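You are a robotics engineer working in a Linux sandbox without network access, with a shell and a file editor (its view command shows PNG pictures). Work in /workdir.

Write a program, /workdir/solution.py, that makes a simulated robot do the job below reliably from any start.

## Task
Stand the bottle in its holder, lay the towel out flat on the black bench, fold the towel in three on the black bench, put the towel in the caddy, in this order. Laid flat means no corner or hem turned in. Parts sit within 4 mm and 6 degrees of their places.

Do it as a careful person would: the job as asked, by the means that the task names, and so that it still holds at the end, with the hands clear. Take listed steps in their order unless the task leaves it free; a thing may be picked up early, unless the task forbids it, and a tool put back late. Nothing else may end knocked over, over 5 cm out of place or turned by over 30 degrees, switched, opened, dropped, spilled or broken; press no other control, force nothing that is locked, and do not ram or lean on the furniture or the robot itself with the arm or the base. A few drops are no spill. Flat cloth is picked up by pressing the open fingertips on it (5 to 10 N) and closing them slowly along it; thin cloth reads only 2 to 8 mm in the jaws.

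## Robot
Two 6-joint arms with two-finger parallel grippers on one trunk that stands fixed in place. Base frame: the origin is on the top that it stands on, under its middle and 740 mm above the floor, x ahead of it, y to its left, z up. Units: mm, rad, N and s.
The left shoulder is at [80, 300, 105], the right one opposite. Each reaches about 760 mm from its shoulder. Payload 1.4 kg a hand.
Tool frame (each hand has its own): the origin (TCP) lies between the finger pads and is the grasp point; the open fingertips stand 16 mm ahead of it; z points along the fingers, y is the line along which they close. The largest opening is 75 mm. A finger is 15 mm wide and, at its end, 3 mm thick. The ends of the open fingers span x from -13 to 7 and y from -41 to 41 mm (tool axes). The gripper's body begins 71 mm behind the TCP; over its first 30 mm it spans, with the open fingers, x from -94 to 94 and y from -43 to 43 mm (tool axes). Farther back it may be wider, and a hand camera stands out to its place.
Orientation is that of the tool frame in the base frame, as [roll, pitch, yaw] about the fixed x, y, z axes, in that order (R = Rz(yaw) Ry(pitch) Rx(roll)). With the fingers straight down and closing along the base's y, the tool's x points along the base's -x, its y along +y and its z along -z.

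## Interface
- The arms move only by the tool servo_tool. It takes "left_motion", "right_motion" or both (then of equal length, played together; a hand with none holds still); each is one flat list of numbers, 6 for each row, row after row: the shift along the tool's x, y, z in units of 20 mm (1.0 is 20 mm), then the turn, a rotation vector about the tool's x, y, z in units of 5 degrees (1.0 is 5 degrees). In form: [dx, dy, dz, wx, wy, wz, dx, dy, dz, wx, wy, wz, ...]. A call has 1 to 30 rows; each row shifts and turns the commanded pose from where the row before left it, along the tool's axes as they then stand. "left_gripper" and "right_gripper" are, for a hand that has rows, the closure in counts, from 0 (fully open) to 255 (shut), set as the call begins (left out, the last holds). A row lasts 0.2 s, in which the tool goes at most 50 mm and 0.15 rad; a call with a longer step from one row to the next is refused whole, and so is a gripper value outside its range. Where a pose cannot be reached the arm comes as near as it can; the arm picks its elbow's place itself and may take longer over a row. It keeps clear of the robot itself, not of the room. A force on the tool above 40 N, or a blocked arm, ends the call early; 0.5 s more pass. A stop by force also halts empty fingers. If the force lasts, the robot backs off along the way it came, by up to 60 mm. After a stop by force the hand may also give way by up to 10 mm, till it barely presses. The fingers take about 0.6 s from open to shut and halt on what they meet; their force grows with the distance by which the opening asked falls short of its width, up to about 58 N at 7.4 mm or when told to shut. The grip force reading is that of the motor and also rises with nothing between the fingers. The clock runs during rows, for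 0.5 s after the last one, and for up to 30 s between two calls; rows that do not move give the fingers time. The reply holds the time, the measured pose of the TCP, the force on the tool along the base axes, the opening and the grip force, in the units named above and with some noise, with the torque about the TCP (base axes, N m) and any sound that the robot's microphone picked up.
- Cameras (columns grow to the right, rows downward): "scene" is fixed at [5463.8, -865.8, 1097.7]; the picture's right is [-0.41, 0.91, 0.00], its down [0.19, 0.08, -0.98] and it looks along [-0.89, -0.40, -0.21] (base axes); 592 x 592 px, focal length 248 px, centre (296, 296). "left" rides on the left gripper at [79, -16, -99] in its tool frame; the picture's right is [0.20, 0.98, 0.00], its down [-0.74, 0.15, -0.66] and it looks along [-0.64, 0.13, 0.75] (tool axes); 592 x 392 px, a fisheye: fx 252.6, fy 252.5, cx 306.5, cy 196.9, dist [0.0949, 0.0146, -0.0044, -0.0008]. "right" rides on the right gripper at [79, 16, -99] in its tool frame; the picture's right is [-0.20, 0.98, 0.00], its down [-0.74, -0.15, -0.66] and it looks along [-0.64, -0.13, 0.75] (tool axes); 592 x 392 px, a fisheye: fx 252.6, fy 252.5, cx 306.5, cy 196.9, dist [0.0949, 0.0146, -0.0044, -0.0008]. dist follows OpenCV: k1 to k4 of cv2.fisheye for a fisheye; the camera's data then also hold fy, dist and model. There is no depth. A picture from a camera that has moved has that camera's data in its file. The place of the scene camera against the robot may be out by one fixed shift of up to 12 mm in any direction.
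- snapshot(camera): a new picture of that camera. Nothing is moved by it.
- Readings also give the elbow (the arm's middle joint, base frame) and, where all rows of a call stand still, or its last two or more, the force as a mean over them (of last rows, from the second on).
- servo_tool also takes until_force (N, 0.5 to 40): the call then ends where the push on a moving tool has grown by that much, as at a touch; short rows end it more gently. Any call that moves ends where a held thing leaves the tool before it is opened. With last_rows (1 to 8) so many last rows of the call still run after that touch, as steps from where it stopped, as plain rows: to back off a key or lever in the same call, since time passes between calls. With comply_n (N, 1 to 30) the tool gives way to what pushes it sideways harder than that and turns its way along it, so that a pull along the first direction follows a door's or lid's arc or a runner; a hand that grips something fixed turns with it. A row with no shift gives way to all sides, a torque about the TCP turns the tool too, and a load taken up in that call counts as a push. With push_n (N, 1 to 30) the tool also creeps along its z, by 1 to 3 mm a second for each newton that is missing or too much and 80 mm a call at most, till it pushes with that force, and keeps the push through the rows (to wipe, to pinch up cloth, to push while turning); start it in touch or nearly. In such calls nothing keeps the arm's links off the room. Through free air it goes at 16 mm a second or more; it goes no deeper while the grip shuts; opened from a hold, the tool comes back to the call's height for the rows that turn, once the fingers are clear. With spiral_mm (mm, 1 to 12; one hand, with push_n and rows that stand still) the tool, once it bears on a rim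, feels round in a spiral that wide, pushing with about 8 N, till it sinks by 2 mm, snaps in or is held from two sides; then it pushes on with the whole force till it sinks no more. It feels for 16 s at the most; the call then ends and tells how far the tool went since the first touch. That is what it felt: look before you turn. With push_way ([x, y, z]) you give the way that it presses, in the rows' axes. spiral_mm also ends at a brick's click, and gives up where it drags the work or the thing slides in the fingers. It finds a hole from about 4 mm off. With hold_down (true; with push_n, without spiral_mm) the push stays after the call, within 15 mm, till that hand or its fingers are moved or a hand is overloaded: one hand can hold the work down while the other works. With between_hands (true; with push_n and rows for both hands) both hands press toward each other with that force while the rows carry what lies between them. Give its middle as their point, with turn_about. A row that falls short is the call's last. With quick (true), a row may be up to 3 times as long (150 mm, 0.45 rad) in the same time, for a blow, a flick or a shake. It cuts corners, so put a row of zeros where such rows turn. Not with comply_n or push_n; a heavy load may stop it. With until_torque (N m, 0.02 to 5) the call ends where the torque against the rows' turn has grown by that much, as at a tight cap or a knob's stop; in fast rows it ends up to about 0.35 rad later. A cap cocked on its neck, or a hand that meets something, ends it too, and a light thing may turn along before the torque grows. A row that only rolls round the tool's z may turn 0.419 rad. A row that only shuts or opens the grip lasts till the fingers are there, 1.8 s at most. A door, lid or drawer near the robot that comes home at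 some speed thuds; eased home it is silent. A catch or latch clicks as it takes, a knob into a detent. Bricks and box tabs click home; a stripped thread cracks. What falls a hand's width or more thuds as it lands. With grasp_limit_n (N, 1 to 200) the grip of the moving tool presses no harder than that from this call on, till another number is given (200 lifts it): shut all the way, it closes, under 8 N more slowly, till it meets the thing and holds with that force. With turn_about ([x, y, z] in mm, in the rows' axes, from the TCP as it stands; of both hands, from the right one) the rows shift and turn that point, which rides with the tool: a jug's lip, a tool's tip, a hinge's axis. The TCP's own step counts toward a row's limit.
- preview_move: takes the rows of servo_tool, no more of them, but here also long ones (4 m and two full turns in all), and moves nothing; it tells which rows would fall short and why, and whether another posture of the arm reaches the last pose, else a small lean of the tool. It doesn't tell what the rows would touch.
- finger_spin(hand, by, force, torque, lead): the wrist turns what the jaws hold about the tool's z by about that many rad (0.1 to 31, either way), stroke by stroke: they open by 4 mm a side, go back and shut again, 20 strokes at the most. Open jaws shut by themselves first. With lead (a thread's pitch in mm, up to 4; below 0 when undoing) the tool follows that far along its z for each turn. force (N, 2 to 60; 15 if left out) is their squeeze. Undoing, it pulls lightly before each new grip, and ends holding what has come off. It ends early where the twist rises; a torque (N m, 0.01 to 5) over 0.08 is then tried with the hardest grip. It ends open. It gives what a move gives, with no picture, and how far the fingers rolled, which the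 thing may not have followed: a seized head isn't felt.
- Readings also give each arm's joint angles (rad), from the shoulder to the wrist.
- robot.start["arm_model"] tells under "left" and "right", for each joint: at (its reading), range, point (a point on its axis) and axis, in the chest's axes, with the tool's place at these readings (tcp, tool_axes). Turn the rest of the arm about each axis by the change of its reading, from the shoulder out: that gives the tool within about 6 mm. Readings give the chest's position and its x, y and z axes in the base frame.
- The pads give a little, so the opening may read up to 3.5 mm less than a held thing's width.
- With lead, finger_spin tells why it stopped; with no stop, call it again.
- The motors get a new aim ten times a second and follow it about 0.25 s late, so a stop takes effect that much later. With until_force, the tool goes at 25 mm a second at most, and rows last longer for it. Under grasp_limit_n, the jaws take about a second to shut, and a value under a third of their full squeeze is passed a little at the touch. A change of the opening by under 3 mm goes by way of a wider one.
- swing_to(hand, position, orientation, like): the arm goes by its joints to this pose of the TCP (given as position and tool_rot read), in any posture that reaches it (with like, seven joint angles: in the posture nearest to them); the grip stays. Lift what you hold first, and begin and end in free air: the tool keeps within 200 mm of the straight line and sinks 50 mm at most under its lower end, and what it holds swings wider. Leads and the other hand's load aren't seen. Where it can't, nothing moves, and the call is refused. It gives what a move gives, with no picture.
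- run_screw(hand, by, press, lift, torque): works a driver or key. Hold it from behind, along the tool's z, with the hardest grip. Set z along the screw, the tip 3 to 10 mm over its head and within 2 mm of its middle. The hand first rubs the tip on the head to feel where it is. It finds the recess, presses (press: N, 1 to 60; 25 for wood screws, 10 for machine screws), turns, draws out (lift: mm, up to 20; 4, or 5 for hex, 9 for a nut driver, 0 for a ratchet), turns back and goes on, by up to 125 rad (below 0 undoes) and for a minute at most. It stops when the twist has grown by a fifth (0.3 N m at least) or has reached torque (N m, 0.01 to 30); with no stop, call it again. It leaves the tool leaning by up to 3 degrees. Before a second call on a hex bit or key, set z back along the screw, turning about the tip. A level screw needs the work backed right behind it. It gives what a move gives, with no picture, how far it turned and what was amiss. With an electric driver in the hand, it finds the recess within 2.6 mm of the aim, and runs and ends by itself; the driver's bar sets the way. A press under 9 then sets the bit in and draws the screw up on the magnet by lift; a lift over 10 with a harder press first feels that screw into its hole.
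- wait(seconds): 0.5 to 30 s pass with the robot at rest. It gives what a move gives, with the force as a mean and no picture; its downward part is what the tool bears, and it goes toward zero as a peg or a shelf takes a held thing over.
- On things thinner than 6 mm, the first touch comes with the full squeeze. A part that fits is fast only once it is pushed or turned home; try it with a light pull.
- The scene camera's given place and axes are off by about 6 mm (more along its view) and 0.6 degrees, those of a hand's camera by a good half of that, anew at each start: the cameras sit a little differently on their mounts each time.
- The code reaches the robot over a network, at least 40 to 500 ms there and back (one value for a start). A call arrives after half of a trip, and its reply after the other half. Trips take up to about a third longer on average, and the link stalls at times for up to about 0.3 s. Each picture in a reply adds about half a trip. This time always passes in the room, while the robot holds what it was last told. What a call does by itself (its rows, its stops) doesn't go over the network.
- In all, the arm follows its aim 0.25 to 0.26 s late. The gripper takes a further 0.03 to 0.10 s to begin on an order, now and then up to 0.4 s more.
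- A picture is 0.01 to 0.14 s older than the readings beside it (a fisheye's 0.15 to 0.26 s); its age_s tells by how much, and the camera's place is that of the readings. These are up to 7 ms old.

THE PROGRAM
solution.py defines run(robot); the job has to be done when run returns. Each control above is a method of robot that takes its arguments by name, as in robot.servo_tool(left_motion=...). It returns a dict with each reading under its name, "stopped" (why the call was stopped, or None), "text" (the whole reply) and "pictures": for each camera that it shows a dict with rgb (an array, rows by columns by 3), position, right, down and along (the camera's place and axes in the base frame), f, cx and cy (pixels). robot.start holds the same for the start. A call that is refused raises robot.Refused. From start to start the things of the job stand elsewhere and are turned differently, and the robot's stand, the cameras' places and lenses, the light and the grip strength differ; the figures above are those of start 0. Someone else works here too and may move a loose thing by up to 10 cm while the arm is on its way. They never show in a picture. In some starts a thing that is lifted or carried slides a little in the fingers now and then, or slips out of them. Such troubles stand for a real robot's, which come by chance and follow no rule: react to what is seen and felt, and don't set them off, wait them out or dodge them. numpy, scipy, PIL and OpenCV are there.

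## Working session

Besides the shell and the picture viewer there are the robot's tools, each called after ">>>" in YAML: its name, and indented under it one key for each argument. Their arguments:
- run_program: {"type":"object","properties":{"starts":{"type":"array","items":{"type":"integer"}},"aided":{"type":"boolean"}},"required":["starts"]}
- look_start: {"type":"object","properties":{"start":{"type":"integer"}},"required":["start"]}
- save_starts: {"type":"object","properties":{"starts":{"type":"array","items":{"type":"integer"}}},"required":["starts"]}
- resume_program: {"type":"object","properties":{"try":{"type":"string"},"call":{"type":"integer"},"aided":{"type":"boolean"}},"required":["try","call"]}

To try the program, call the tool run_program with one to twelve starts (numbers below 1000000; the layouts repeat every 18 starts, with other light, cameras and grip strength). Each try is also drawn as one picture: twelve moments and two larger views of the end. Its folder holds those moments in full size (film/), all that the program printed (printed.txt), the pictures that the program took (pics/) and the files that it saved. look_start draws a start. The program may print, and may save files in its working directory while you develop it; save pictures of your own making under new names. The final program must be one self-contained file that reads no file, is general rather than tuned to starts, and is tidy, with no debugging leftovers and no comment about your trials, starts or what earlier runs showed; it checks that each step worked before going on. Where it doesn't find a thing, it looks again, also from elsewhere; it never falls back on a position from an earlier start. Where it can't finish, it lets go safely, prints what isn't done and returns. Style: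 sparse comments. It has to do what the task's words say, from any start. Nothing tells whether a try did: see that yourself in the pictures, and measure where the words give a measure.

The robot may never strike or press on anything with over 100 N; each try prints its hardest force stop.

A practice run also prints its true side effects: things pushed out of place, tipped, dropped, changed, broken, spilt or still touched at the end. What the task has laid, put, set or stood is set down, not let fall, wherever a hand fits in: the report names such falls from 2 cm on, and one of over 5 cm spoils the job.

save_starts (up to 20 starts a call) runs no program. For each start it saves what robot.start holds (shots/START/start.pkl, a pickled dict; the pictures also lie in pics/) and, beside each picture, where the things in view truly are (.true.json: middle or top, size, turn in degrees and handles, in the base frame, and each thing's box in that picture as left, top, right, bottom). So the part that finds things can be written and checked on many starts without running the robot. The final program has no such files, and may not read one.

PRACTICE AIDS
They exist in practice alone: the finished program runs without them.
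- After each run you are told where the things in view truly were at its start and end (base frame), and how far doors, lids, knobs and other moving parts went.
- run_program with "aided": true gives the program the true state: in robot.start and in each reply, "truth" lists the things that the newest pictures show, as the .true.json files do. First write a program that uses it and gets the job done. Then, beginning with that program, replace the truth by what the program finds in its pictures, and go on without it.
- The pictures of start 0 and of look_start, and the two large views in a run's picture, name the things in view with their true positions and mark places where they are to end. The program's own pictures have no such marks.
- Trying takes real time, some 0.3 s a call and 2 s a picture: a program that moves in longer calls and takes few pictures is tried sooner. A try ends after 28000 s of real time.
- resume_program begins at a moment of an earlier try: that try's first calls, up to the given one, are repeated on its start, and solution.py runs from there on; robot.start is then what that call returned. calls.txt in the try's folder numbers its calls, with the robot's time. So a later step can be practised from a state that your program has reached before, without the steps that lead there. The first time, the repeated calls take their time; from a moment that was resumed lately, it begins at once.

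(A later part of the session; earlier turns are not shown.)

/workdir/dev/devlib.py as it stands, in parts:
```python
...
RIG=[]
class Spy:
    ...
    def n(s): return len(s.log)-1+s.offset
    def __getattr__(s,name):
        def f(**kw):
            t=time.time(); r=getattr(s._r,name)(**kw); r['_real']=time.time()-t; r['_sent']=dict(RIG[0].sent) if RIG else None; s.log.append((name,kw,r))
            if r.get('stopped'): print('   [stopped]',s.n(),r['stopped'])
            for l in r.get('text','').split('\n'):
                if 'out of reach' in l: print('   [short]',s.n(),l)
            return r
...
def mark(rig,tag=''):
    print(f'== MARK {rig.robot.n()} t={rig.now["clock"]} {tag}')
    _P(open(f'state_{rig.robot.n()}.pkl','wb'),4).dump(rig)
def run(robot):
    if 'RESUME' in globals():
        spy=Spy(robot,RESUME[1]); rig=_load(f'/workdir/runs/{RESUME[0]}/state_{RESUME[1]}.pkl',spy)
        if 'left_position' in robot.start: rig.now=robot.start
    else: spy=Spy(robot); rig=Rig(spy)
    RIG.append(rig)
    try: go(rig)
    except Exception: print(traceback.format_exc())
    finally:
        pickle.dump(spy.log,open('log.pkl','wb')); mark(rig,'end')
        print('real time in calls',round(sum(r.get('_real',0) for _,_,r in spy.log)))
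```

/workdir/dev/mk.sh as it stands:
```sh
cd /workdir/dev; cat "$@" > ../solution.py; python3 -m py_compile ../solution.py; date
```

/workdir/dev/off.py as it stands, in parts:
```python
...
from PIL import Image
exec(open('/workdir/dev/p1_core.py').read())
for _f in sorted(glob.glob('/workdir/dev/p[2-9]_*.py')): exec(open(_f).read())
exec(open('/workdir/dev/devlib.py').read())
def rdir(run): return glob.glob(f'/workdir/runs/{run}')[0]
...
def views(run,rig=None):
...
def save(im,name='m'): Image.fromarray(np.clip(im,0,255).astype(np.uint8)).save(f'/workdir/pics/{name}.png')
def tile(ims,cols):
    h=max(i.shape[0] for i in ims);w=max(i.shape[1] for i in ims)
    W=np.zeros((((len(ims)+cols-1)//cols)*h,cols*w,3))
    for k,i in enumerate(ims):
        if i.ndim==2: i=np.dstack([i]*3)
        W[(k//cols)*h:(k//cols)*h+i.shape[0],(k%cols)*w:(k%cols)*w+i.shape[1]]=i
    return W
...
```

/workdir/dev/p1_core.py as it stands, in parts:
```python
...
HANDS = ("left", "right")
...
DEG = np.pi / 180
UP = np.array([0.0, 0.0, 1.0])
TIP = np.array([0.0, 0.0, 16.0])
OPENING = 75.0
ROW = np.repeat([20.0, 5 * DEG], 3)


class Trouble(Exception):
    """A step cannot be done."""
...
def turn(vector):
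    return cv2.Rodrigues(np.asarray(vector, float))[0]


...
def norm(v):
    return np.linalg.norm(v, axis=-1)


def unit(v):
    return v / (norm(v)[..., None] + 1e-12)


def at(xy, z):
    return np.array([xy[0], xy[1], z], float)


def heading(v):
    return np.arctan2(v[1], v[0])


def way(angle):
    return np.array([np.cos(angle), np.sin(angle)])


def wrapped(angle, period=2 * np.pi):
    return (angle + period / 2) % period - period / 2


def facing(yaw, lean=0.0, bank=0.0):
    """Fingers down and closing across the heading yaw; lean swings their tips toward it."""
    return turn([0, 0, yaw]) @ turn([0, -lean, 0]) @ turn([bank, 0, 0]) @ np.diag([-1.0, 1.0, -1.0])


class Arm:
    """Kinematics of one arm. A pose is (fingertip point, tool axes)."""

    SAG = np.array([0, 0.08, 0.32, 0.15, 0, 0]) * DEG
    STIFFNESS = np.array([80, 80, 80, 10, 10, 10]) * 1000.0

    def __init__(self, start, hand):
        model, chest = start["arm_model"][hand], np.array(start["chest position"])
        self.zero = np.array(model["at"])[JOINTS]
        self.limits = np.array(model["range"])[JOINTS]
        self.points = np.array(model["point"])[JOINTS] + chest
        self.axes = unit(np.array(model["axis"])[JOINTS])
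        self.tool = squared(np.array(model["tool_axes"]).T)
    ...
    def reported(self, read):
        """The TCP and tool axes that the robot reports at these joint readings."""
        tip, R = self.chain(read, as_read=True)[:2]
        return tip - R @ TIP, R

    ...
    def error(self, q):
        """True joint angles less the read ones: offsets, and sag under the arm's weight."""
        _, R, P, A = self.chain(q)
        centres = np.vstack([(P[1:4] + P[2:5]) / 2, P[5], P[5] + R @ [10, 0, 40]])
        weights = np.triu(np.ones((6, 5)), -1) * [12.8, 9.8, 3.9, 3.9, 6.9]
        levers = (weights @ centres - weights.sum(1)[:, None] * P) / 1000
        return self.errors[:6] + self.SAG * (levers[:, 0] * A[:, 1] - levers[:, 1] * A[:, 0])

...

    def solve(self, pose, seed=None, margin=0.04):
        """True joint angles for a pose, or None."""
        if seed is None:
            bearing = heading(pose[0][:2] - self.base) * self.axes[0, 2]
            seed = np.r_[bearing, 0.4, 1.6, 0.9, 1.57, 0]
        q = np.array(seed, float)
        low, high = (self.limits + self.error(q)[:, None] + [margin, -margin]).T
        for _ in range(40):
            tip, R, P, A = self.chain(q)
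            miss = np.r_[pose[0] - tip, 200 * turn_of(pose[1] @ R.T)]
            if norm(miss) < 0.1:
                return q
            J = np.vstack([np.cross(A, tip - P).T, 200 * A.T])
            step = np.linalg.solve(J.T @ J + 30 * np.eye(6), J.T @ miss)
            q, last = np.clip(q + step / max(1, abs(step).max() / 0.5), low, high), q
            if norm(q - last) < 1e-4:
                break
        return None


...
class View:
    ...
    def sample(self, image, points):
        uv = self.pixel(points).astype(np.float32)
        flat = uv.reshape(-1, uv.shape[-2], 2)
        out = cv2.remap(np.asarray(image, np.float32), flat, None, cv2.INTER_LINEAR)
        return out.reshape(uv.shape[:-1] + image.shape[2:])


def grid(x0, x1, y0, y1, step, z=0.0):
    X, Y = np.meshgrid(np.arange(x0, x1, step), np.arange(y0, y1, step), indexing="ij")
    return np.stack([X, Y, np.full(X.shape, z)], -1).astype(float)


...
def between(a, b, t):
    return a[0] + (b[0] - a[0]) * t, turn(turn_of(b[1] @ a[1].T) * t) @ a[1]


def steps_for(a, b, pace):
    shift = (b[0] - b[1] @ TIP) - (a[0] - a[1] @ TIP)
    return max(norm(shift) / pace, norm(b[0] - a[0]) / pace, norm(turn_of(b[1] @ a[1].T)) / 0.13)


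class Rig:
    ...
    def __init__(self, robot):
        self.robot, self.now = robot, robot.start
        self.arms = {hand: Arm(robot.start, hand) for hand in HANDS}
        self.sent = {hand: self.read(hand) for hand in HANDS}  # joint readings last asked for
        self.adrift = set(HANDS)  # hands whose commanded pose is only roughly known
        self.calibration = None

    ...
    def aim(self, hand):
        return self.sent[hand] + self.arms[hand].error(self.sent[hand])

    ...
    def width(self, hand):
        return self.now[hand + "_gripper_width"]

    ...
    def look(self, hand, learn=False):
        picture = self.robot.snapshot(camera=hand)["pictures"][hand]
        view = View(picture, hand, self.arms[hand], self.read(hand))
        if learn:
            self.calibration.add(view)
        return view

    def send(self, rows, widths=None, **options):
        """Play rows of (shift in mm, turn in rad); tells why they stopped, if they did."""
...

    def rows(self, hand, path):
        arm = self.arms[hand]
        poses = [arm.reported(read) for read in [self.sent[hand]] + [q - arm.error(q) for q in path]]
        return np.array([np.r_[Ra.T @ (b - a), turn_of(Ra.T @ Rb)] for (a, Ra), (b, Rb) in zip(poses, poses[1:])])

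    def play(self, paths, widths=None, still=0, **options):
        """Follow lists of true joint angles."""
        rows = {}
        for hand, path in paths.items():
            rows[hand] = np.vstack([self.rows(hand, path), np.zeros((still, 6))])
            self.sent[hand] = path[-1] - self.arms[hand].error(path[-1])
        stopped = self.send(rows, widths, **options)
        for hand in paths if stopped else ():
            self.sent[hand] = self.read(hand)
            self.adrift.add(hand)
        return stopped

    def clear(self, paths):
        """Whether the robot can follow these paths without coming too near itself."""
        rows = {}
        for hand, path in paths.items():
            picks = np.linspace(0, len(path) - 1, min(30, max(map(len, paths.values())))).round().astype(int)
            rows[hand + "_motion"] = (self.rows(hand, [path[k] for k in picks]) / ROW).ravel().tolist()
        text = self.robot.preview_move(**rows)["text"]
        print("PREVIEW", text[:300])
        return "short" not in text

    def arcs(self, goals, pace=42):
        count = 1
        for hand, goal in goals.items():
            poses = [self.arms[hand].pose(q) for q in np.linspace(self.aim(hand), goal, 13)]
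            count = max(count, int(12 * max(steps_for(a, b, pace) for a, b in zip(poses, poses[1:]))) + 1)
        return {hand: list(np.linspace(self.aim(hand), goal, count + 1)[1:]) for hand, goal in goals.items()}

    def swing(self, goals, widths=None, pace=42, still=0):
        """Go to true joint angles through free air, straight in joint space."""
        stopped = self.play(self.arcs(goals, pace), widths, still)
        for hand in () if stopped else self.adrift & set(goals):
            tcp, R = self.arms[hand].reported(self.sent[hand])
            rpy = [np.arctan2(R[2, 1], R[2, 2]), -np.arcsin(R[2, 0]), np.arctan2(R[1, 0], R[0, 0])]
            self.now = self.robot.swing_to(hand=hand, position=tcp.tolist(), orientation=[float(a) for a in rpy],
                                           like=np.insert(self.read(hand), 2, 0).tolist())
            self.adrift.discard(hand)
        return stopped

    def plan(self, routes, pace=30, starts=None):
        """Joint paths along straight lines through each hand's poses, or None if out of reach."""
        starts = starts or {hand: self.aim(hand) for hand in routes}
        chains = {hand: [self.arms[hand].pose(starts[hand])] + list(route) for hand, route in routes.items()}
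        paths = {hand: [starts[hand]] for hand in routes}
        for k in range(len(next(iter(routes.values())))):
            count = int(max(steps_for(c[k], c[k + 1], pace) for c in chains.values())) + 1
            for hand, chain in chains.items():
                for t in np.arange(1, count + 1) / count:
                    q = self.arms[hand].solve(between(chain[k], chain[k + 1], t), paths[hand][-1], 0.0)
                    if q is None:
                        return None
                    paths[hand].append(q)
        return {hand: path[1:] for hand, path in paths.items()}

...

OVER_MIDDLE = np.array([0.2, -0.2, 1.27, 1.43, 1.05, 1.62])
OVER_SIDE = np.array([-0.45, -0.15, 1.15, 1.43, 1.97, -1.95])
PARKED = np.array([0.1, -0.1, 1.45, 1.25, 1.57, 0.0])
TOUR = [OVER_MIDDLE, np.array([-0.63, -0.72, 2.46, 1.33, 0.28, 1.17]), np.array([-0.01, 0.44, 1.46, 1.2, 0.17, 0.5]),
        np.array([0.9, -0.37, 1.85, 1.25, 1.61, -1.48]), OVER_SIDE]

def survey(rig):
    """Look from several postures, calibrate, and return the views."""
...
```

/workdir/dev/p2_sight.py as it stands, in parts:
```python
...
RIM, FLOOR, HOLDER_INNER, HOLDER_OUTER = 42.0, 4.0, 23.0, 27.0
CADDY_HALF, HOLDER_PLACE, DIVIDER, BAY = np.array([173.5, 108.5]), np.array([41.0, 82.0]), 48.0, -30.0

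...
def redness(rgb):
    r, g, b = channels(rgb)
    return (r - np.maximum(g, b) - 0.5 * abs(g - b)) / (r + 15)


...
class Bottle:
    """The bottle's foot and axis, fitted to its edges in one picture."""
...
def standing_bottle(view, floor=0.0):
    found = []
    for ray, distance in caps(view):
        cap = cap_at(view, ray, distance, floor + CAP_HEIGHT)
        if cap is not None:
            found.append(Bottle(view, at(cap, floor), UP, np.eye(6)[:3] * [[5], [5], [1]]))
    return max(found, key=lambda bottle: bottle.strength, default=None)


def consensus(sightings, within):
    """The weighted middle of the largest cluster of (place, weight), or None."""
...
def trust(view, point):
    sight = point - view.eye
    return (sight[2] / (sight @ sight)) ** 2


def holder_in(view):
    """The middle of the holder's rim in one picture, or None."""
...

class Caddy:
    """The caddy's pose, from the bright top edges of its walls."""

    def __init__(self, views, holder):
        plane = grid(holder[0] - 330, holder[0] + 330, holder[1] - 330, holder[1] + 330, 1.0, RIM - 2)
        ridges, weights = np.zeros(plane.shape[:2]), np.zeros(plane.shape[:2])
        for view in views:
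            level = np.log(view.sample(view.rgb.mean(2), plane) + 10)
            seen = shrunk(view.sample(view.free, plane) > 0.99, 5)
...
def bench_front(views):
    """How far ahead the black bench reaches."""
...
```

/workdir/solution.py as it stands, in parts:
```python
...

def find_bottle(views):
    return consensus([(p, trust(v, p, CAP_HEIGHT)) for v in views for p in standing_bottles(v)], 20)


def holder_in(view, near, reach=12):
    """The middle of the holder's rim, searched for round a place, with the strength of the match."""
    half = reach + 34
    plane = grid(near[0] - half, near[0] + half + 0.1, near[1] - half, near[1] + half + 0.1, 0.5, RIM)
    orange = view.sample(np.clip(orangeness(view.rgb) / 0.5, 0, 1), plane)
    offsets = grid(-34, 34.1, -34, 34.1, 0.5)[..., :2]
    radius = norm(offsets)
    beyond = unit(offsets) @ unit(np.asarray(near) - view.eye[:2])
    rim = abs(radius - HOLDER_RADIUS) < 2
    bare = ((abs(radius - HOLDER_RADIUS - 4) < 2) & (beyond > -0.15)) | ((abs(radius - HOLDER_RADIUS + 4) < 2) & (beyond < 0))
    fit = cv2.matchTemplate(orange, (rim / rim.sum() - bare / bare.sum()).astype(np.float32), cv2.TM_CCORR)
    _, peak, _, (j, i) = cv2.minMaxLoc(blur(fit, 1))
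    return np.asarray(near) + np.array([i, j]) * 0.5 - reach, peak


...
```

```bash
cd /workdir/dev; sed -i 's/np.array(\[41.0, 82.0\]), 48.0/np.array([40.0, 80.0]), 48.0/' p2_sight.py
python3 - <<'E'
s=open('p1_core.py').read()
a=s.index('    def play(self, paths'); b=s.index('OVER_MIDDLE =')
new='''    def play(self, paths, widths=None, still=0, **options):
        """Follow lists of true joint angles."""
        rows = {}
        for hand, path in paths.items():
            rows[hand] = np.vstack([self.rows(hand, path), np.zeros((still, 6))])
            self.sent[hand] = path[-1] - self.arms[hand].error(path[-1])
        stopped = self.send(rows, widths, **options)
        if stopped:
            self.sent.update({hand: self.read(hand) for hand in paths})
            self.adrift |= set(paths)
            raise Trouble(f"a move was stopped ({stopped})")

    def grip(self, widths, rows=4, **options):
        self.send({hand: np.zeros((rows, 6)) for hand in widths}, widths, **options)

    def clear(self, paths):
        """Whether the robot can follow these paths without coming too near itself."""
        rows, count = {}, min(30, max(map(len, paths.values())))
        for hand, path in paths.items():
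            picks = np.linspace(len(path) - 1, 0, count).round().astype(int)[::-1]
            rows[hand + "_motion"] = (self.rows(hand, [path[k] for k in picks]) / ROW).ravel().tolist()
        return "every row is in reach" in self.robot.preview_move(**rows)["text"]

    def anchor(self, hands):
        """Rows are relative, so after a stop the commanded pose is set anew, in free air."""
        for hand in sorted(self.adrift & set(hands)):
            tcp, R = self.arms[hand].reported(self.read(hand))
            rpy = [np.arctan2(R[2, 1], R[2, 2]), -np.arcsin(R[2, 0]), np.arctan2(R[1, 0], R[0, 0])]
            read = self.read(hand)
            try:
                self.now = self.robot.swing_to(hand=hand, position=tcp.tolist(), orientation=[float(a) for a in rpy],
                                               like=np.insert(read, 2, 0).tolist())
            except self.robot.Refused:
                continue
            self.sent[hand] = read
            self.adrift.discard(hand)

    def arcs(self, goals, pace=42):
        count = 1
        for hand, goal in goals.items():
            poses = [self.arms[hand].pose(q) for q in np.linspace(self.aim(hand), goal, 13)]
            count = max(count, int(12 * max(steps_for(a, b, pace) for a, b in zip(poses, poses[1:]))) + 1)
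        return {hand: list(np.linspace(self.aim(hand), goal, count + 1)[1:]) for hand, goal in goals.items()}

    def swing(self, goals, widths=None, pace=42, still=0):
        """Go to true joint angles through free air, straight in joint space."""
        self.anchor(goals)
        if widths or any(abs(goal - self.aim(hand)).max() > 1e-3 for hand, goal in goals.items()):
            self.play(self.arcs(goals, pace), widths, still)

    def plan(self, routes, pace=30, starts=None):
        """Joint paths along straight lines through each hand's poses, or None if out of reach."""
        starts = starts or {hand: self.aim(hand) for hand in routes}
        chains = {hand: [self.arms[hand].pose(starts[hand])] + list(route) for hand, route in routes.items()}
        paths = {hand: [starts[hand]] for hand in routes}
        for k in range(len(next(iter(routes.values())))):
            count = int(max(steps_for(c[k], c[k + 1], pace) for c in chains.values())) + 1
            for hand, chain in chains.items():
                for t in np.arange(1, count + 1) / count:
                    q = self.arms[hand].solve(between(chain[k], chain[k + 1], t), paths[hand][-1], 0.0)
                    if q is None:
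                        return None
                    paths[hand].append(q)
        return {hand: path[1:] for hand, path in paths.items()}

    def lag(self, hand):
        """How far friction and load keep the joints behind their aim."""
        return np.clip(self.aim(hand) - self.joints(hand), -2 * DEG, 2 * DEG)

    def move(self, routes, pace=30, widths=None, still=0, exact=False, **options):
        """Follow straight lines; an exact move makes up for the present lag."""
        lags = {hand: self.lag(hand) * exact for hand in routes}
        paths = self.plan(routes, pace, {hand: self.aim(hand) - lags[hand] for hand in routes})
        if paths is None:
            raise Trouble("a place is out of reach")
        self.play({hand: [q + lags[hand] for q in path] for hand, path in paths.items()}, widths, still, **options)

    def settle(self, poses, within=2.0):
        for _ in range(3):
            off = {hand: [pose] for hand, pose in poses.items() if norm(self.pose(hand)[0] - pose[0]) > within}
            if off:
                self.move(off, 15, still=1, exact=True)


'''
s=s[:a]+new+s[b:]
a=s.index('    def clear(self, paths):'); b=s.index('    def rows(self')
print('dups',s.count('def clear'),s.count('def swing'),s.count('def plan'))
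s=s.replace("        self.adrift = set(HANDS)  #","        self.adrift = set(HANDS)  #")
s=s.replace('''PARKED = np.array([0.1, -0.1, 1.45, 1.25, 1.57, 0.0])
''','''PARKED = np.array([0.1, -0.1, 1.45, 1.25, 1.57, 0.0])
ASIDE = np.array([-0.6, -0.1, 1.45, 1.25, 1.57, 0.0])
''')
s=s.replace('''    def solve(self, pose''','''    def mast_gap(self, q):
        tip, R, P, _ = self.chain(q)
        hand = norm((tip + self.BULK[:, :3] @ R.T)[:, :2]) - self.BULK[:, 3]
        links = norm(np.vstack([np.linspace(P[2], P[3], 6), P[4:]])[:, :2]) - 40
        return min(hand.min(), links.min()) - MAST_RADIUS

    def solve(self, pose''')
s=s.replace('''    STIFFNESS = np''','''    BULK = np.array([(0, side * y, z, r) for side in (-1, 1) for y, z, r in ((40, -5, 8), (48, -55, 20), (50, -100, 35))]
                    + [(79, 0, -115, 30)])  # balls round the open hand, from the fingertips in tool axes
    STIFFNESS = np''')
s=s.replace("OPENING = 75.0\n","OPENING = 75.0\nMAST_RADIUS = 50.0\n")
open('p1_core.py','w').write(s)
E
grep -n "def " p1_core.py | sed -n '/class Rig/,$p' | head -0; grep -c "def clear" p1_core.py; grep -n "    def " p1_core.py | tail -20
cat > p3_bottle.py <<'E'


# ---------------------------------------------------------------- the work place

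class Site:
    """What is known of the bench: its front edge, the holder, and which hand serves the caddy."""

    def __init__(self, rig):
        self.views = survey(rig)
        self.front = bench_front(self.views)
        self.holder = find_holder(self.views)
        if self.holder is None:
            self.find_holder(rig)
        self.main, self.helper = HANDS if self.holder[1] > 0 else HANDS[::-1]

    def find_holder(self, rig):
        for view in look_round(rig, (OVER_SIDE, OVER_MIDDLE)):
            holder = holder_in(view)
            if holder is not None:
                self.holder = holder[:2]
                return view
        raise Trouble("the holder is not to be seen")


def other(hand):
    return HANDS[1 - HANDS.index(hand)]


def look_from(rig, hand, posture):
    rig.swing({other(hand): ASIDE, hand: PARKED if rig.pose(hand)[0][2] < 200 else rig.aim(hand)})
    rig.swing({hand: posture}, {hand: OPENING}, still=2)
    return rig.look(hand)


def look_round(rig, postures, hands=HANDS):
    """Views from these postures, then from others near them."""
    for shift in (0, 0.4, -0.4):
        for posture in postures:
            for hand in hands:
                yield look_from(rig, hand, posture + [shift, 0, 0, 0, 0, 0])
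    rig.swing({hand: ASIDE for hand in HANDS})


def backed(pose, distance):
    return pose[0] - pose[1][:, 2] * distance, pose[1]


def raised(pose, height):
    return pose[0] + UP * height, pose[1]


def eased(arm, pose):
    """The pose, leant away from the arm's base as far as the wrist needs."""
    hinge = np.cross(unit(at(pose[0][:2] - arm.base, 0)), UP)
    for lean in range(0, 80, 3):
        leant = pose[0], turn(hinge * lean * DEG) @ pose[1]
        if arm.solve(leant, margin=0.08) is not None:
            return leant
    raise Trouble("a place is out of reach")


def circling(arm, a, b):
    """Poses from a to b that keep to an arc round the arm's base."""
    ra, rb = a[0][:2] - arm.base, b[0][:2] - arm.base
    sweep = heading(rb) - heading(ra)
    back = turn(-UP * sweep)
    level = at(arm.base, 0) + back @ (b[0] - at(arm.base, 0)), back @ b[1]
    poses = []
    for t in np.linspace(0, 1, int(abs(sweep) / 0.25) + 2)[1:]:
        (point, R), on = between(a, level, t), turn(UP * sweep * t)
        poses.append((at(arm.base, 0) + on @ (point - at(arm.base, 0)), on @ R))
    return poses


# ---------------------------------------------------------------- the bottle

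GRIP_HEIGHT, CARRY_HEIGHT = 65.0, 74.0


def bottle_grip(foot, yaw, lean):
    R = facing(yaw, lean)
    return foot + UP * GRIP_HEIGHT + R @ TIP, R


def choose_grip(rig, hand, foot, room):
    """A (yaw, lean) from which this hand can take the standing bottle, or None."""
    arm, options = rig.arms[hand], []
    for lean in (30, 20):
        for swerve in range(-75, 76, 15):
            grip = heading(foot[:2] - arm.base) + swerve * DEG, lean * DEG
            pose = bottle_grip(foot, *grip)
            joints = [arm.solve(p) for p in (backed(pose, 100), pose, raised(pose, CARRY_HEIGHT))]
            if all(q is not None for q in joints):
                gap = min(map(arm.mast_gap, joints))
                if gap > room:
                    options.append((abs(swerve) + 3 * abs(lean - 30) + 3 * max(0, 50 - gap), grip, joints))
    for _, grip, joints in sorted(options, key=lambda option: option[0])[:12]:
        if rig.clear({hand: rig.arcs({hand: joints[0]}, 80)[hand] + joints[1:]}):
            return grip
    return None


class Held:
    """The bottle in a hand; foot and axis are in the tool's axes, from the fingertips."""

    def __init__(self, rig, hand, foot, axis):
        self.rig, self.hand = rig, hand
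        tip, R = rig.pose(hand)
        self.foot, self.axis = R.T @ (foot - tip), R.T @ axis

    def check(self):
        """Measure how the bottle sits in the fingers now."""
        if not 34 < self.rig.width(self.hand) < 46:
            raise Trouble("the bottle is not in the fingers")
        view = self.rig.look(self.hand)
        tip, R = self.rig.pose(self.hand)
        axis, side = R @ self.axis, R[:, 1]
        ahead, still = np.cross(side, axis), np.zeros(3)
        for doubt in (1, 2.5):
            bottle = Bottle(view, tip + R @ self.foot, axis,
                            [np.r_[ahead * 4 * doubt, still], np.r_[axis * 5 * doubt, still], np.r_[side * 2, still],
                             np.r_[-ahead * 6.5, ahead * 0.1] * doubt, np.r_[-side * 1.3, side * 0.02]])
            if bottle.strength > 0.5:
                self.foot, self.axis = R.T @ (bottle.foot - tip), R.T @ bottle.axis
                return view
        raise Trouble("the bottle is not seen in the fingers")

    def where(self):
        tip, R = self.rig.pose(self.hand)
        return tip + R @ self.foot

    def pose(self, foot, yaw=None):
        """The hand's pose that has the bottle upright with its foot there."""
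        R = self.rig.pose(self.hand)[1]
        R = turn(np.cross(R @ self.axis, UP) / np.sinc(np.arccos(min(1, R[2] @ self.axis)) / np.pi)) @ R
        if yaw is not None:
            R = turn(UP * wrapped(yaw + np.pi / 2 - heading(R[:, 1]))) @ R
        return foot - R @ self.foot, R

    def carry(self, place):
        rig, hand, arm = self.rig, self.hand, self.rig.arms[self.hand]
        rig.anchor([hand])
        lifted = eased(arm, self.pose(at(self.where(), CARRY_HEIGHT)))
        over = eased(arm, self.pose(at(place, CARRY_HEIGHT), heading(place - arm.base)))
        rig.move({hand: [lifted]}, 20)
        rig.settle({hand: lifted}, 8)
        rig.move({hand: circling(arm, lifted, over)}, still=1)
        return self.check()

    def lower(self, place, heights):
        for height in heights:
            self.rig.move({self.hand: [self.pose(at(place, height))]}, 10, still=1, exact=True)

    def release(self):
        rig, hand = self.rig, self.hand
        rig.grip({hand: 66})
        away = backed(rig.pose(hand), 100)
        rig.move({hand: [backed(rig.pose(hand), 30), eased(rig.arms[hand], away)]}, 20, still=1)
        rig.grip({hand: OPENING}, 2)
        return rig.look(hand)


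def take_bottle(rig, hand, foot, grip):
    """Close in on the bottle, looking at it on the way. Gives None if it has gone elsewhere."""
    rig.swing({hand: rig.arms[hand].solve(backed(bottle_grip(foot, *grip), 100))}, {hand: OPENING}, still=2)
    for distance, allowed in ((45, 15), (20, 8)):
        bottle = standing_bottle(rig.look(hand), foot[2])
        if bottle is None or norm(bottle.foot[:2] - foot[:2]) > allowed:
            rig.move({hand: [backed(bottle_grip(foot, *grip), 100)]})
            return None, bottle
        foot = at(bottle.foot, foot[2])
        rig.move({hand: [backed(bottle_grip(foot, *grip), distance)]}, 20, still=1, exact=distance < 45)
    pose = bottle_grip(foot, *grip)
    rig.move({hand: [pose]}, 10, still=1, exact=True)
    rig.settle({hand: pose}, 3)
    rig.grip({hand: 0}, 6, grasp_limit_n=35)
    held = Held(rig, hand, foot, UP)
    held.check()
    return held, bottle


def free_spot(rig, site, near, hands):
    """A bare place on the bench that these hands reach."""
    spots = grid(140, site.front - 70, -340, 341, 10.0).reshape(-1, 3)[:, :2]
    reach = np.array([norm(spots - rig.arms[hand].base) for hand in hands])
    cloth = towel_points(site.views)
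    gap = norm(spots[:, None] - cloth[::max(1, len(cloth) // 500)]).min(1) if len(cloth) else np.full(len(spots), 99.0)
    fine = (reach.min(0) > 250) & (reach.max(0) < 530) & (norm(spots) > 230) & (gap > 45)
    if not fine.any():
        raise Trouble("there is no free place on the bench")
    cost = norm(spots - near[:2]) + 0.5 * reach.max(0) + 8 * np.maximum(0, 90 - gap)
    return spots[fine][np.argmin(cost[fine])]


def set_down(held, place):
    held.carry(place)
    held.lower(place, (25, 8, -1))
    for _ in range(2):
        if held.where()[2] > 2:
            held.lower(place, [-2])
    return standing_bottle(held.release())


def insert(rig, site, held):
    for _ in range(4):
        holder = holder_in(held.carry(site.holder))
        if holder is None:
            raise Trouble("the holder is not where it was")
        moved, site.holder = norm(holder[:2] - site.holder), holder[:2]
        if moved > 15:
            continue
        rim = holder[2]
        held.lower(holder, (rim + 16, rim + 6))
        rig.settle({held.hand: held.pose(at(holder, rim + 4))}, 2)
        held.lower(holder, (rim - 14, rim - RIM + FLOOR - 2))
        if held.where()[2] < rim - 20:
            held.lower(holder, [rim - RIM + FLOOR - 2])
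            held.check()
        if held.where()[2] < rim - RIM + FLOOR + 5:
            return standing_bottle(held.release(), FLOOR)
    raise Trouble("the bottle does not go into the holder")


def locate_bottle(rig, site):
    site.views = []
    for view in look_round(rig, (OVER_MIDDLE, OVER_SIDE), (site.main, site.helper)):
        site.views.append(view)
        holder, bottle = holder_in(view), standing_bottle(view)
        if holder is not None:
            site.holder = holder[:2]
        if bottle is not None:
            return bottle.foot[:2]
    raise Trouble("the bottle is not to be seen")


def stand_bottle(rig, site):
    place = find_bottle(site.views)
    for _ in range(10):
        held = None
        try:
            if place is None:
                place = locate_bottle(rig, site)
            if norm(place - site.holder) < 8:
                return
            foot = at(place, 0)
            for hand, room in ((site.main, 35), (site.helper, 5), (site.main, 5)):
                rig.swing({hand: PARKED if rig.pose(hand)[0][2] > 200 else rig.aim(hand), other(hand): ASIDE})
                grip = choose_grip(rig, hand, foot, room)
                if grip:
                    break
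            else:
                raise Trouble("the bottle is out of reach")
            note("grip", hand, np.array(grip) / DEG, foot)
            held, seen = take_bottle(rig, hand, foot, grip)
            if held and hand == site.main:
                seen = insert(rig, site, held)
            elif held:
                seen = set_down(held, free_spot(rig, site, place, HANDS))
            place = None if seen is None else seen.foot[:2]
            note("seen", place, site.holder)
        except Trouble as trouble:
            print("bottle:", trouble)
            place = None
            let_go(rig, site, held)
    raise Trouble("the bottle is not in its holder")


def let_go(rig, site, held=None):
    """Put down what the hands hold and lift them clear."""
    if held and 34 < rig.width(held.hand) < 46:
        try:
            set_down(held, free_spot(rig, site, held.where(), [held.hand]))
        except Trouble as trouble:
            print("letting go:", trouble)
    rig.grip({hand: OPENING for hand in HANDS})
    for hand in HANDS:
        pose = rig.pose(hand)
        if pose[0][2] < 130:
            rig.move({hand: [eased(rig.arms[hand], (at(pose[0], 140), pose[1]))]}, 20)
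    rig.swing({hand: ASIDE for hand in HANDS})
E
python3 - <<'E'
s=open('/workdir/dev/p2_sight.py').read()
s=s.replace('''    return max(found, key=lambda bottle: bottle.strength, default=None)
''','''    return max((b for b in found if b.strength > 0.27), key=lambda b: b.strength, default=None)
''')
s=s.replace('''class Caddy:''','''def find_bottle(views):
    bottles = [bottle for bottle in map(standing_bottle, views) if bottle]
    return consensus([(b.foot[:2], trust(b.view, b.foot)) for b in bottles], 20)


def find_holder(views):
    rims = [(holder_in(view), view) for view in views]
    return consensus([(rim[:2], trust(view, rim)) for rim, view in rims if rim is not None], 15)


def towel_points(views):
    plane = grid(-60, 640, -420, 421, 4.0, 8.0)
    seen = sum(view.sample(view.free, plane) for view in views)
    red = sum(view.sample(view.free & (redness(view.rgb) > 0.33), plane) for view in views)
    return plane[red > 0.5 * seen + 0.1][:, :2]


class Caddy:''')
open('/workdir/dev/p2_sight.py','w').write(s)
s=open('/workdir/dev/devlib.py').read()
s=s.replace("RIG=[]\n","RIG=[]\ndef note(*a):\n    print(f'#{RIG[0].robot.n()} t={RIG[0].now[\"clock\"]}',*a,file=open('notes.txt','a'))\n")
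s=s.replace("""    print(f'== MARK {rig.robot.n()} t={rig.now["clock"]} {tag}')""","""    note('MARK',tag)""")
s=s.replace("""        print('real time in calls',round(sum(r.get('_real',0) for _,_,r in spy.log)))""","""        note('real time in calls',round(sum(r.get('_real',0) for _,_,r in spy.log)))""")
s=s.replace("print('   [stopped]',s.n(),r['stopped'])","note('   [stopped]',r['stopped'])").replace("print('   [short]',s.n(),l)","note('   [short]',l)")
s=s.replace("            for l in r.get('text','').split('\\n'):","            for l in r.get('text','').split('\\n') if name!='preview_move' else ():")
open('/workdir/dev/devlib.py','w').write(s)
E
cat > t8.py <<'E'
def go(rig):
    site=rig.site=Site(rig); mark(rig,'surveyed')
    stand_bottle(rig,site)
    rig.swing({h:ASIDE for h in HANDS})
E
sh mk.sh p1_core.py p2_sight.py p3_bottle.py devlib.py t8.py
```

```text
dups 1 1 1
1
348:    def __init__(self, robot):
355:    def read(self, hand):
358:    def joints(self, hand):
361:    def aim(self, hand):
364:    def pose(self, hand):
367:    def width(self, hand):
370:    def force(self, hand):
373:    def look(self, hand, learn=False):
380:    def send(self, rows, widths=None, **options):
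398:    def rows(self, hand, path):
403:    def play(self, paths, widths=None, still=0, **options):
415:    def grip(self, widths, rows=4, **options):
418:    def clear(self, paths):
426:    def anchor(self, hands):
440:    def arcs(self, goals, pace=42):
447:    def swing(self, goals, widths=None, pace=42, still=0):
453:    def plan(self, routes, pace=30, starts=None):
468:    def lag(self, hand):
472:    def move(self, routes, pace=30, widths=None, still=0, exact=False, **options):
480:    def settle(self, poses, within=2.0):
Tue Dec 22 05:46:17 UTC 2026
```

>>> run_program:
  starts: [1,2,3,4,6,7,8,11]
  aided: true

```text
start 1: the program ran to its end; ended at 107 s after 69 calls; force stops 0; side effects: none; picture: runs/031_start1/film.png
truly, at the start (base frame, mm): lens cleaner bottle middle [81.0, -135.0, 53.0], turned 73.0 degrees; towel middle [292.0, -38.0, 18.0], its own corners [[319.0, -73.0, 4.0], [369.0, -13.0, 1.0], [189.0, 4.0, 1.0], [198.0, -153.0, 1.0]], 30% lying open; caddy top [265.0, 500.0, 4.0], turned 90.0 degrees; caddy middle [265.0, 530.0, 21.0], turned 90.0 degrees
truly, at the end (base frame, mm): lens cleaner bottle middle [304.0, 608.0, 57.0], turned -175.0 degrees; towel middle [292.0, -38.0, 18.0], its own corners [[319.0, -73.0, 4.0], [369.0, -13.0, 1.0], [189.0, 4.0, 1.0], [198.0, -153.0, 1.0]], 30% lying open; black bench top [125.0, 200.0, 0.0], turned 90.0 degrees; caddy top [265.0, 500.0, 4.0], turned 90.0 degrees; caddy middle [265.0, 530.0, 21.0], turned 90.0 degrees

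start 2: the program ran to its end; ended at 80 s after 46 calls; force stops 0; side effects: none; picture: runs/031_start2/film.png
truly, at the start (base frame, mm): lens cleaner bottle middle [423.0, 70.0, 53.0], turned 75.0 degrees; towel middle [119.0, -116.0, 14.0], its own corners [[84.0, -51.0, 1.0], [49.0, -119.0, 1.0], [236.0, -140.0, 1.0], [206.0, -3.0, 1.0]], 35% lying open; black bench top [275.0, -300.0, 0.0], turned -90.0 degrees; caddy top [135.0, -600.0, 4.0], turned -90.0 degrees; caddy middle [135.0, -630.0, 21.0], turned -90.0 degrees
truly, at the end (base frame, mm): lens cleaner bottle middle [95.0, -707.0, 57.0], turned -58.0 degrees; towel middle [119.0, -116.0, 14.0], its own corners [[84.0, -51.0, 1.0], [49.0, -119.0, 1.0], [236.0, -140.0, 1.0], [206.0, -3.0, 1.0]], 35% lying open; black bench top [275.0, -300.0, 0.0], turned -90.0 degrees; caddy top [135.0, -600.0, 4.0], turned -90.0 degrees; caddy middle [135.0, -630.0, 21.0], turned -90.0 degrees

start 3: the program ran to its end; ended at 641 s after 274 calls; force stops 0; side effects: none; picture: runs/031_start3/film.png
truly, at the start (base frame, mm): towel middle [292.0, -21.0, 15.0], its own corners [[326.0, -70.0, 3.0], [370.0, -13.0, 1.0], [182.0, 22.0, 1.0], [166.0, -104.0, 1.0]], 35% lying open; black bench top [75.0, 250.0, 0.0], turned 90.0 degrees; caddy top [215.0, 550.0, 4.0], turned 90.0 degrees; caddy middle [215.0, 580.0, 21.0], turned 90.0 degrees
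truly, at the end (base frame, mm): lens cleaner bottle middle [255.0, 658.0, 57.0], turned 18.0 degrees; towel middle [292.0, -21.0, 15.0], its own corners [[326.0, -70.0, 3.0], [370.0, -13.0, 1.0], [182.0, 22.0, 1.0], [166.0, -104.0, 1.0]], 35% lying open; black bench top [75.0, 250.0, 0.0], turned 90.0 degrees; caddy top [215.0, 549.0, 4.0], turned 90.0 degrees; caddy middle [215.0, 580.0, 21.0], turned 90.0 degrees

start 4: the program ran to its end; ended at 95 s after 45 calls; force stops 0; side effects: none; picture: runs/031_start4/film.png
truly, at the start (base frame, mm): lens cleaner bottle middle [220.0, -204.0, 53.0], turned -42.0 degrees; towel middle [311.0, 50.0, 12.0], its own corners [[397.0, -31.0, 1.0], [381.0, 57.0, 1.0], [199.0, 90.0, 1.0], [199.0, -56.0, 1.0]], 40% lying open; black bench top [175.0, 250.0, 0.0], turned 90.0 degrees; caddy top [315.0, 550.0, 4.0], turned 90.0 degrees; caddy middle [315.0, 580.0, 21.0], turned 90.0 degrees
truly, at the end (base frame, mm): lens cleaner bottle middle [356.0, 659.0, 57.0], turned 78.0 degrees; towel middle [311.0, 50.0, 12.0], its own corners [[397.0, -31.0, 1.0], [381.0, 57.0, 1.0], [199.0, 90.0, 1.0], [199.0, -56.0, 1.0]], 40% lying open; black bench top [175.0, 250.0, 0.0], turned 90.0 degrees; caddy top [315.0, 550.0, 4.0], turned 90.0 degrees; caddy middle [315.0, 580.0, 21.0], turned 90.0 degrees

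start 6: the program ran to its end; ended at 241 s after 138 calls; force stops 0; side effects: none; picture: runs/031_start6/film.png
truly, at the start (base frame, mm): towel middle [366.0, -135.0, 15.0], its own corners [[430.0, -158.0, 12.0], [433.0, -81.0, 1.0], [221.0, -106.0, 1.0], [310.0, -275.0, 2.0]], 33% lying open; black bench top [175.0, 150.0, 0.0], turned 90.0 degrees; caddy top [315.0, 450.0, 4.0], turned 90.0 degrees; caddy middle [315.0, 480.0, 21.0], turned 90.0 degrees
truly, at the end (base frame, mm): lens cleaner bottle middle [219.0, -12.0, 53.0], turned -116.0 degrees; towel middle [366.0, -135.0, 15.0], its own corners [[430.0, -158.0, 12.0], [433.0, -81.0, 1.0], [221.0, -106.0, 1.0], [310.0, -275.0, 2.0]], 33% lying open; black bench top [175.0, 150.0, 0.0], turned 90.0 degrees; caddy top [315.0, 450.0, 4.0], turned 90.0 degrees
bottle: the bottle is not seen in the fingers
bottle: the bottle is not seen in the fingers
Traceback (most recent call last):
  File "solution.py", line 1060, in run
    try: go(rig)
         ~~^^^^^
  File "solution.py", line 1067, in go
    stand_bottle(rig,site)
    ~~~~~~~~~~~~^^^^^^^^^^
  File "solution.py", line 993, in stand_bottle
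    raise Trouble("the bottle is not in its holder")
<run_path>.Trouble: the bottle is not in its holder

start 7: the program ran to its end; ended at 839 s after 343 calls; force stops 0; side effects: none; picture: runs/031_start7/film.png
truly, at the start (base frame, mm): towel middle [239.0, -34.0, 13.0], its own corners [[261.0, -75.0, 6.0], [328.0, -27.0, 1.0], [154.0, 84.0, 3.0], [114.0, -118.0, 1.0]], 34% lying open; black bench top [75.0, 250.0, 0.0], turned 90.0 degrees; caddy top [215.0, 550.0, 4.0], turned 90.0 degrees; caddy middle [215.0, 580.0, 21.0], turned 90.0 degrees
truly, at the end (base frame, mm): lens cleaner bottle middle [288.0, -179.0, 53.0], turned 54.0 degrees; towel middle [239.0, -34.0, 13.0], its own corners [[261.0, -75.0, 6.0], [328.0, -27.0, 1.0], [154.0, 84.0, 3.0], [114.0, -118.0, 1.0]], 34% lying open; black bench top [75.0, 250.0, 0.0], turned 90.0 degrees; caddy top [215.0, 550.0, 4.0], turned 90.0 degrees
Traceback (most recent call last):
  File "solution.py", line 1060, in run
    try: go(rig)
         ~~^^^^^
  File "solution.py", line 1067, in go
    stand_bottle(rig,site)
    ~~~~~~~~~~~~^^^^^^^^^^
  File "solution.py", line 993, in stand_bottle
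    raise Trouble("the bottle is not in its holder")
<run_path>.Trouble: the bottle is not in its holder

start 8: the program ran to its end; ended at 125 s after 69 calls; force stops 0; side effects: none; picture: runs/031_start8/film.png
truly, at the start (base frame, mm): towel middle [210.0, 61.0, 14.0], its own corners [[244.0, 12.0, 9.0], [291.0, 69.0, 1.0], [102.0, 110.0, 1.0], [118.0, -50.0, 1.0]], 35% lying open; black bench top [125.0, 300.0, 0.0], turned 90.0 degrees; caddy top [265.0, 600.0, 4.0], turned 90.0 degrees; caddy middle [265.0, 630.0, 21.0], turned 90.0 degrees
truly, at the end (base frame, mm): lens cleaner bottle middle [304.0, 709.0, 57.0], turned 107.0 degrees; towel middle [210.0, 61.0, 14.0], its own corners [[244.0, 12.0, 9.0], [291.0, 69.0, 1.0], [102.0, 110.0, 1.0], [118.0, -50.0, 1.0]], 35% lying open; black bench top [125.0, 300.0, 0.0], turned 90.0 degrees; caddy top [265.0, 600.0, 4.0], turned 90.0 degrees; caddy middle [265.0, 630.0, 21.0], turned 90.0 degrees

start 11: the program ran to its end; ended at 109 s after 70 calls; force stops 0; side effects: none; picture: runs/031_start11/film.png
truly, at the start (base frame, mm): towel middle [300.0, 84.0, 14.0], its own corners [[340.0, 62.0, 1.0], [380.0, 117.0, 1.0], [195.0, 112.0, 1.0], [205.0, -46.0, 1.0]], 36% lying open; black bench top [125.0, 300.0, 0.0], turned 90.0 degrees; caddy top [265.0, 600.0, 4.0], turned 90.0 degrees; caddy middle [265.0, 630.0, 21.0], turned 90.0 degrees
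truly, at the end (base frame, mm): lens cleaner bottle middle [305.0, 708.0, 57.0], turned -30.0 degrees; towel middle [300.0, 84.0, 14.0], its own corners [[340.0, 62.0, 1.0], [380.0, 117.0, 1.0], [195.0, 112.0, 1.0], [205.0, -46.0, 1.0]], 36% lying open; black bench top [125.0, 300.0, 0.0], turned 90.0 degrees; caddy top [265.0, 600.0, 4.0], turned 90.0 degrees; caddy middle [265.0, 630.0, 21.0], turned 90.0 degrees
```

```bash
cd /workdir/runs; for s in 3 6 7; do echo == $s; head -14 031_start$s/notes.txt | cut -c1-170; done; cd ../dev; cat > s1.py <<'E'
from off import *
V=views('031_start6')
print([v.i for v in V])
ims=[]
for v in V[10:22]:
    T=[t for t in v.truth if 'bottle' in t['name']]
    b=standing_bottle(v)
    print(v.i,v.hand,v.width,T and (T[0]['centre'],T[0]['tilt']),b and (b.foot,round(b.strength,2)))
    ims.append(v.rgb[:,100:500])
save(tile(ims,4))
E
python3 s1.py
```

```text
== 3
#19 t=34.5 MARK surveyed
#25 t=47.3 grip right [39.4 30. ] [ 117.2 -148.5    0. ]
#43 t=76.8 seen [ 282.  -179.7] [272.4 662.8]
#45 t=80.0 grip left [-65.2  30. ] [ 282.  -179.7    0. ]
#50 t=88.3 seen None [272.4 662.8]
#82 t=175.2 grip left [-64.9  30. ] [ 283.2 -177.2    0. ]
#87 t=183.3 seen None [270.4 661.5]
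#119 t=270.0 grip left [-65.  30.] [ 283.4 -177.8    0. ]
#124 t=278.4 seen None [271.8 660.5]
#156 t=364.9 grip left [-65.  30.] [ 282.6 -177.1    0. ]
#161 t=372.8 seen None [271.  660.5]
#193 t=459.5 grip left [-65.  30.] [ 282.5 -176.9    0. ]
#198 t=467.4 seen None [272.  659.8]
#212 t=503.6 grip left [-65.  30.] [ 283.3 -179.1    0. ]
== 6
#19 t=34.5 MARK surveyed
#23 t=47.9 grip right [117.9  30. ] [ 67.3 -98.7   0. ]
#41 t=76.8 seen [231.5 -18.5] [375.6 559.3]
#43 t=80.6 grip left [-61.7  30. ] [231.5 -18.5   0. ]
#48 t=87.3 seen None [375.6 559.3]
#53 t=97.4 grip left [-61.2  30. ] [233.3 -15.4   0. ]
#58 t=104.1 seen None [375.6 559.3]
#63 t=114.0 grip left [-61.3  30. ] [232.6 -15.5   0. ]
#68 t=120.8 seen None [375.6 559.3]
#73 t=130.8 grip left [-61.3  30. ] [233.2 -15.7   0. ]
#78 t=137.5 seen None [375.6 559.3]
#83 t=147.6 grip left [-61.2  30. ] [233.1 -15.4   0. ]
#88 t=154.2 seen None [375.6 559.3]
#93 t=164.2 grip left [-61.3  30. ] [232.6 -15.6   0. ]
== 7
#19 t=33.9 MARK surveyed
#22 t=46.6 grip right [106.9  30. ] [ 52.7 -85.2   0. ]
#40 t=75.8 seen [ 280.5 -180.6] [251.5 661.7]
#42 t=79.0 grip left [-65.3  30. ] [ 280.5 -180.6    0. ]
#47 t=87.3 seen None [251.5 661.7]
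#79 t=173.5 grip left [-65.  30.] [ 283.  -179.4    0. ]
#84 t=181.5 seen None [252.  661.4]
#116 t=267.7 grip left [-65.  30.] [ 283.5 -179.9    0. ]
#121 t=275.8 seen None [252.3 661.4]
#153 t=362.0 grip left [-65.  30.] [ 283.1 -179.8    0. ]
#158 t=369.6 seen None [251.9 660.9]
#190 t=455.3 grip left [-65.1  30. ] [ 282.2 -178.8    0. ]
#195 t=463.1 seen None [250.9 661.3]
#227 t=549.4 grip left [-65.  30.] [ 283.3 -179.2    0. ]
[5, 6, 8, 9, 11, 12, 14, 15, 17, 18, 25, 27, 31, 34, 41, 45, 47, 51, 55, 57, 61, 65, 67, 71, 75, 77, 81, 85, 87, 91, 95, 97, 101, 105, 107, 111, 116, 120, 122, 126, 131, 135, 137]
25 right 75.0 ([55.0, -95.0, 53.0], 0) (array([ 67.9, -97.9,   1.6]), np.float64(0.74))
27 right 75.0 ([55.0, -95.0, 53.0], 0) (array([  67.7, -100.1,    0.9]), np.float64(0.83))
31 right 40.7 ([54.0, -95.0, 53.0], 0) (array([ 66.4, -99.4,   1.6]), np.float64(0.84))
34 right 40.7 ([212.0, -19.0, 122.0], 2) None
41 right 74.9 ([219.0, -12.0, 53.0], 0) (array([231.5, -18.5,   1. ]), np.float64(0.72))
45 left 75.1 ([219.0, -12.0, 53.0], 0) (array([239.3, -10.2,  -0.2]), np.float64(0.52))
47 left 75.1 ([219.0, -12.0, 53.0], 0) None
51 left 75.1 ([219.0, -12.0, 53.0], 0) (array([233.3, -15.4,   0.1]), np.float64(0.28))
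55 left 75.1 ([219.0, -12.0, 53.0], 0) (array([239.7,  -9.6,  -0.7]), np.float64(0.54))
57 left 75.1 ([219.0, -12.0, 53.0], 0) None
61 left 75.1 ([219.0, -12.0, 53.0], 0) (array([232.6, -15.5,   0.2]), np.float64(0.29))
65 left 75.1 ([219.0, -12.0, 53.0], 0) (array([239.1, -10.4,  -0.8]), np.float64(0.53))
```

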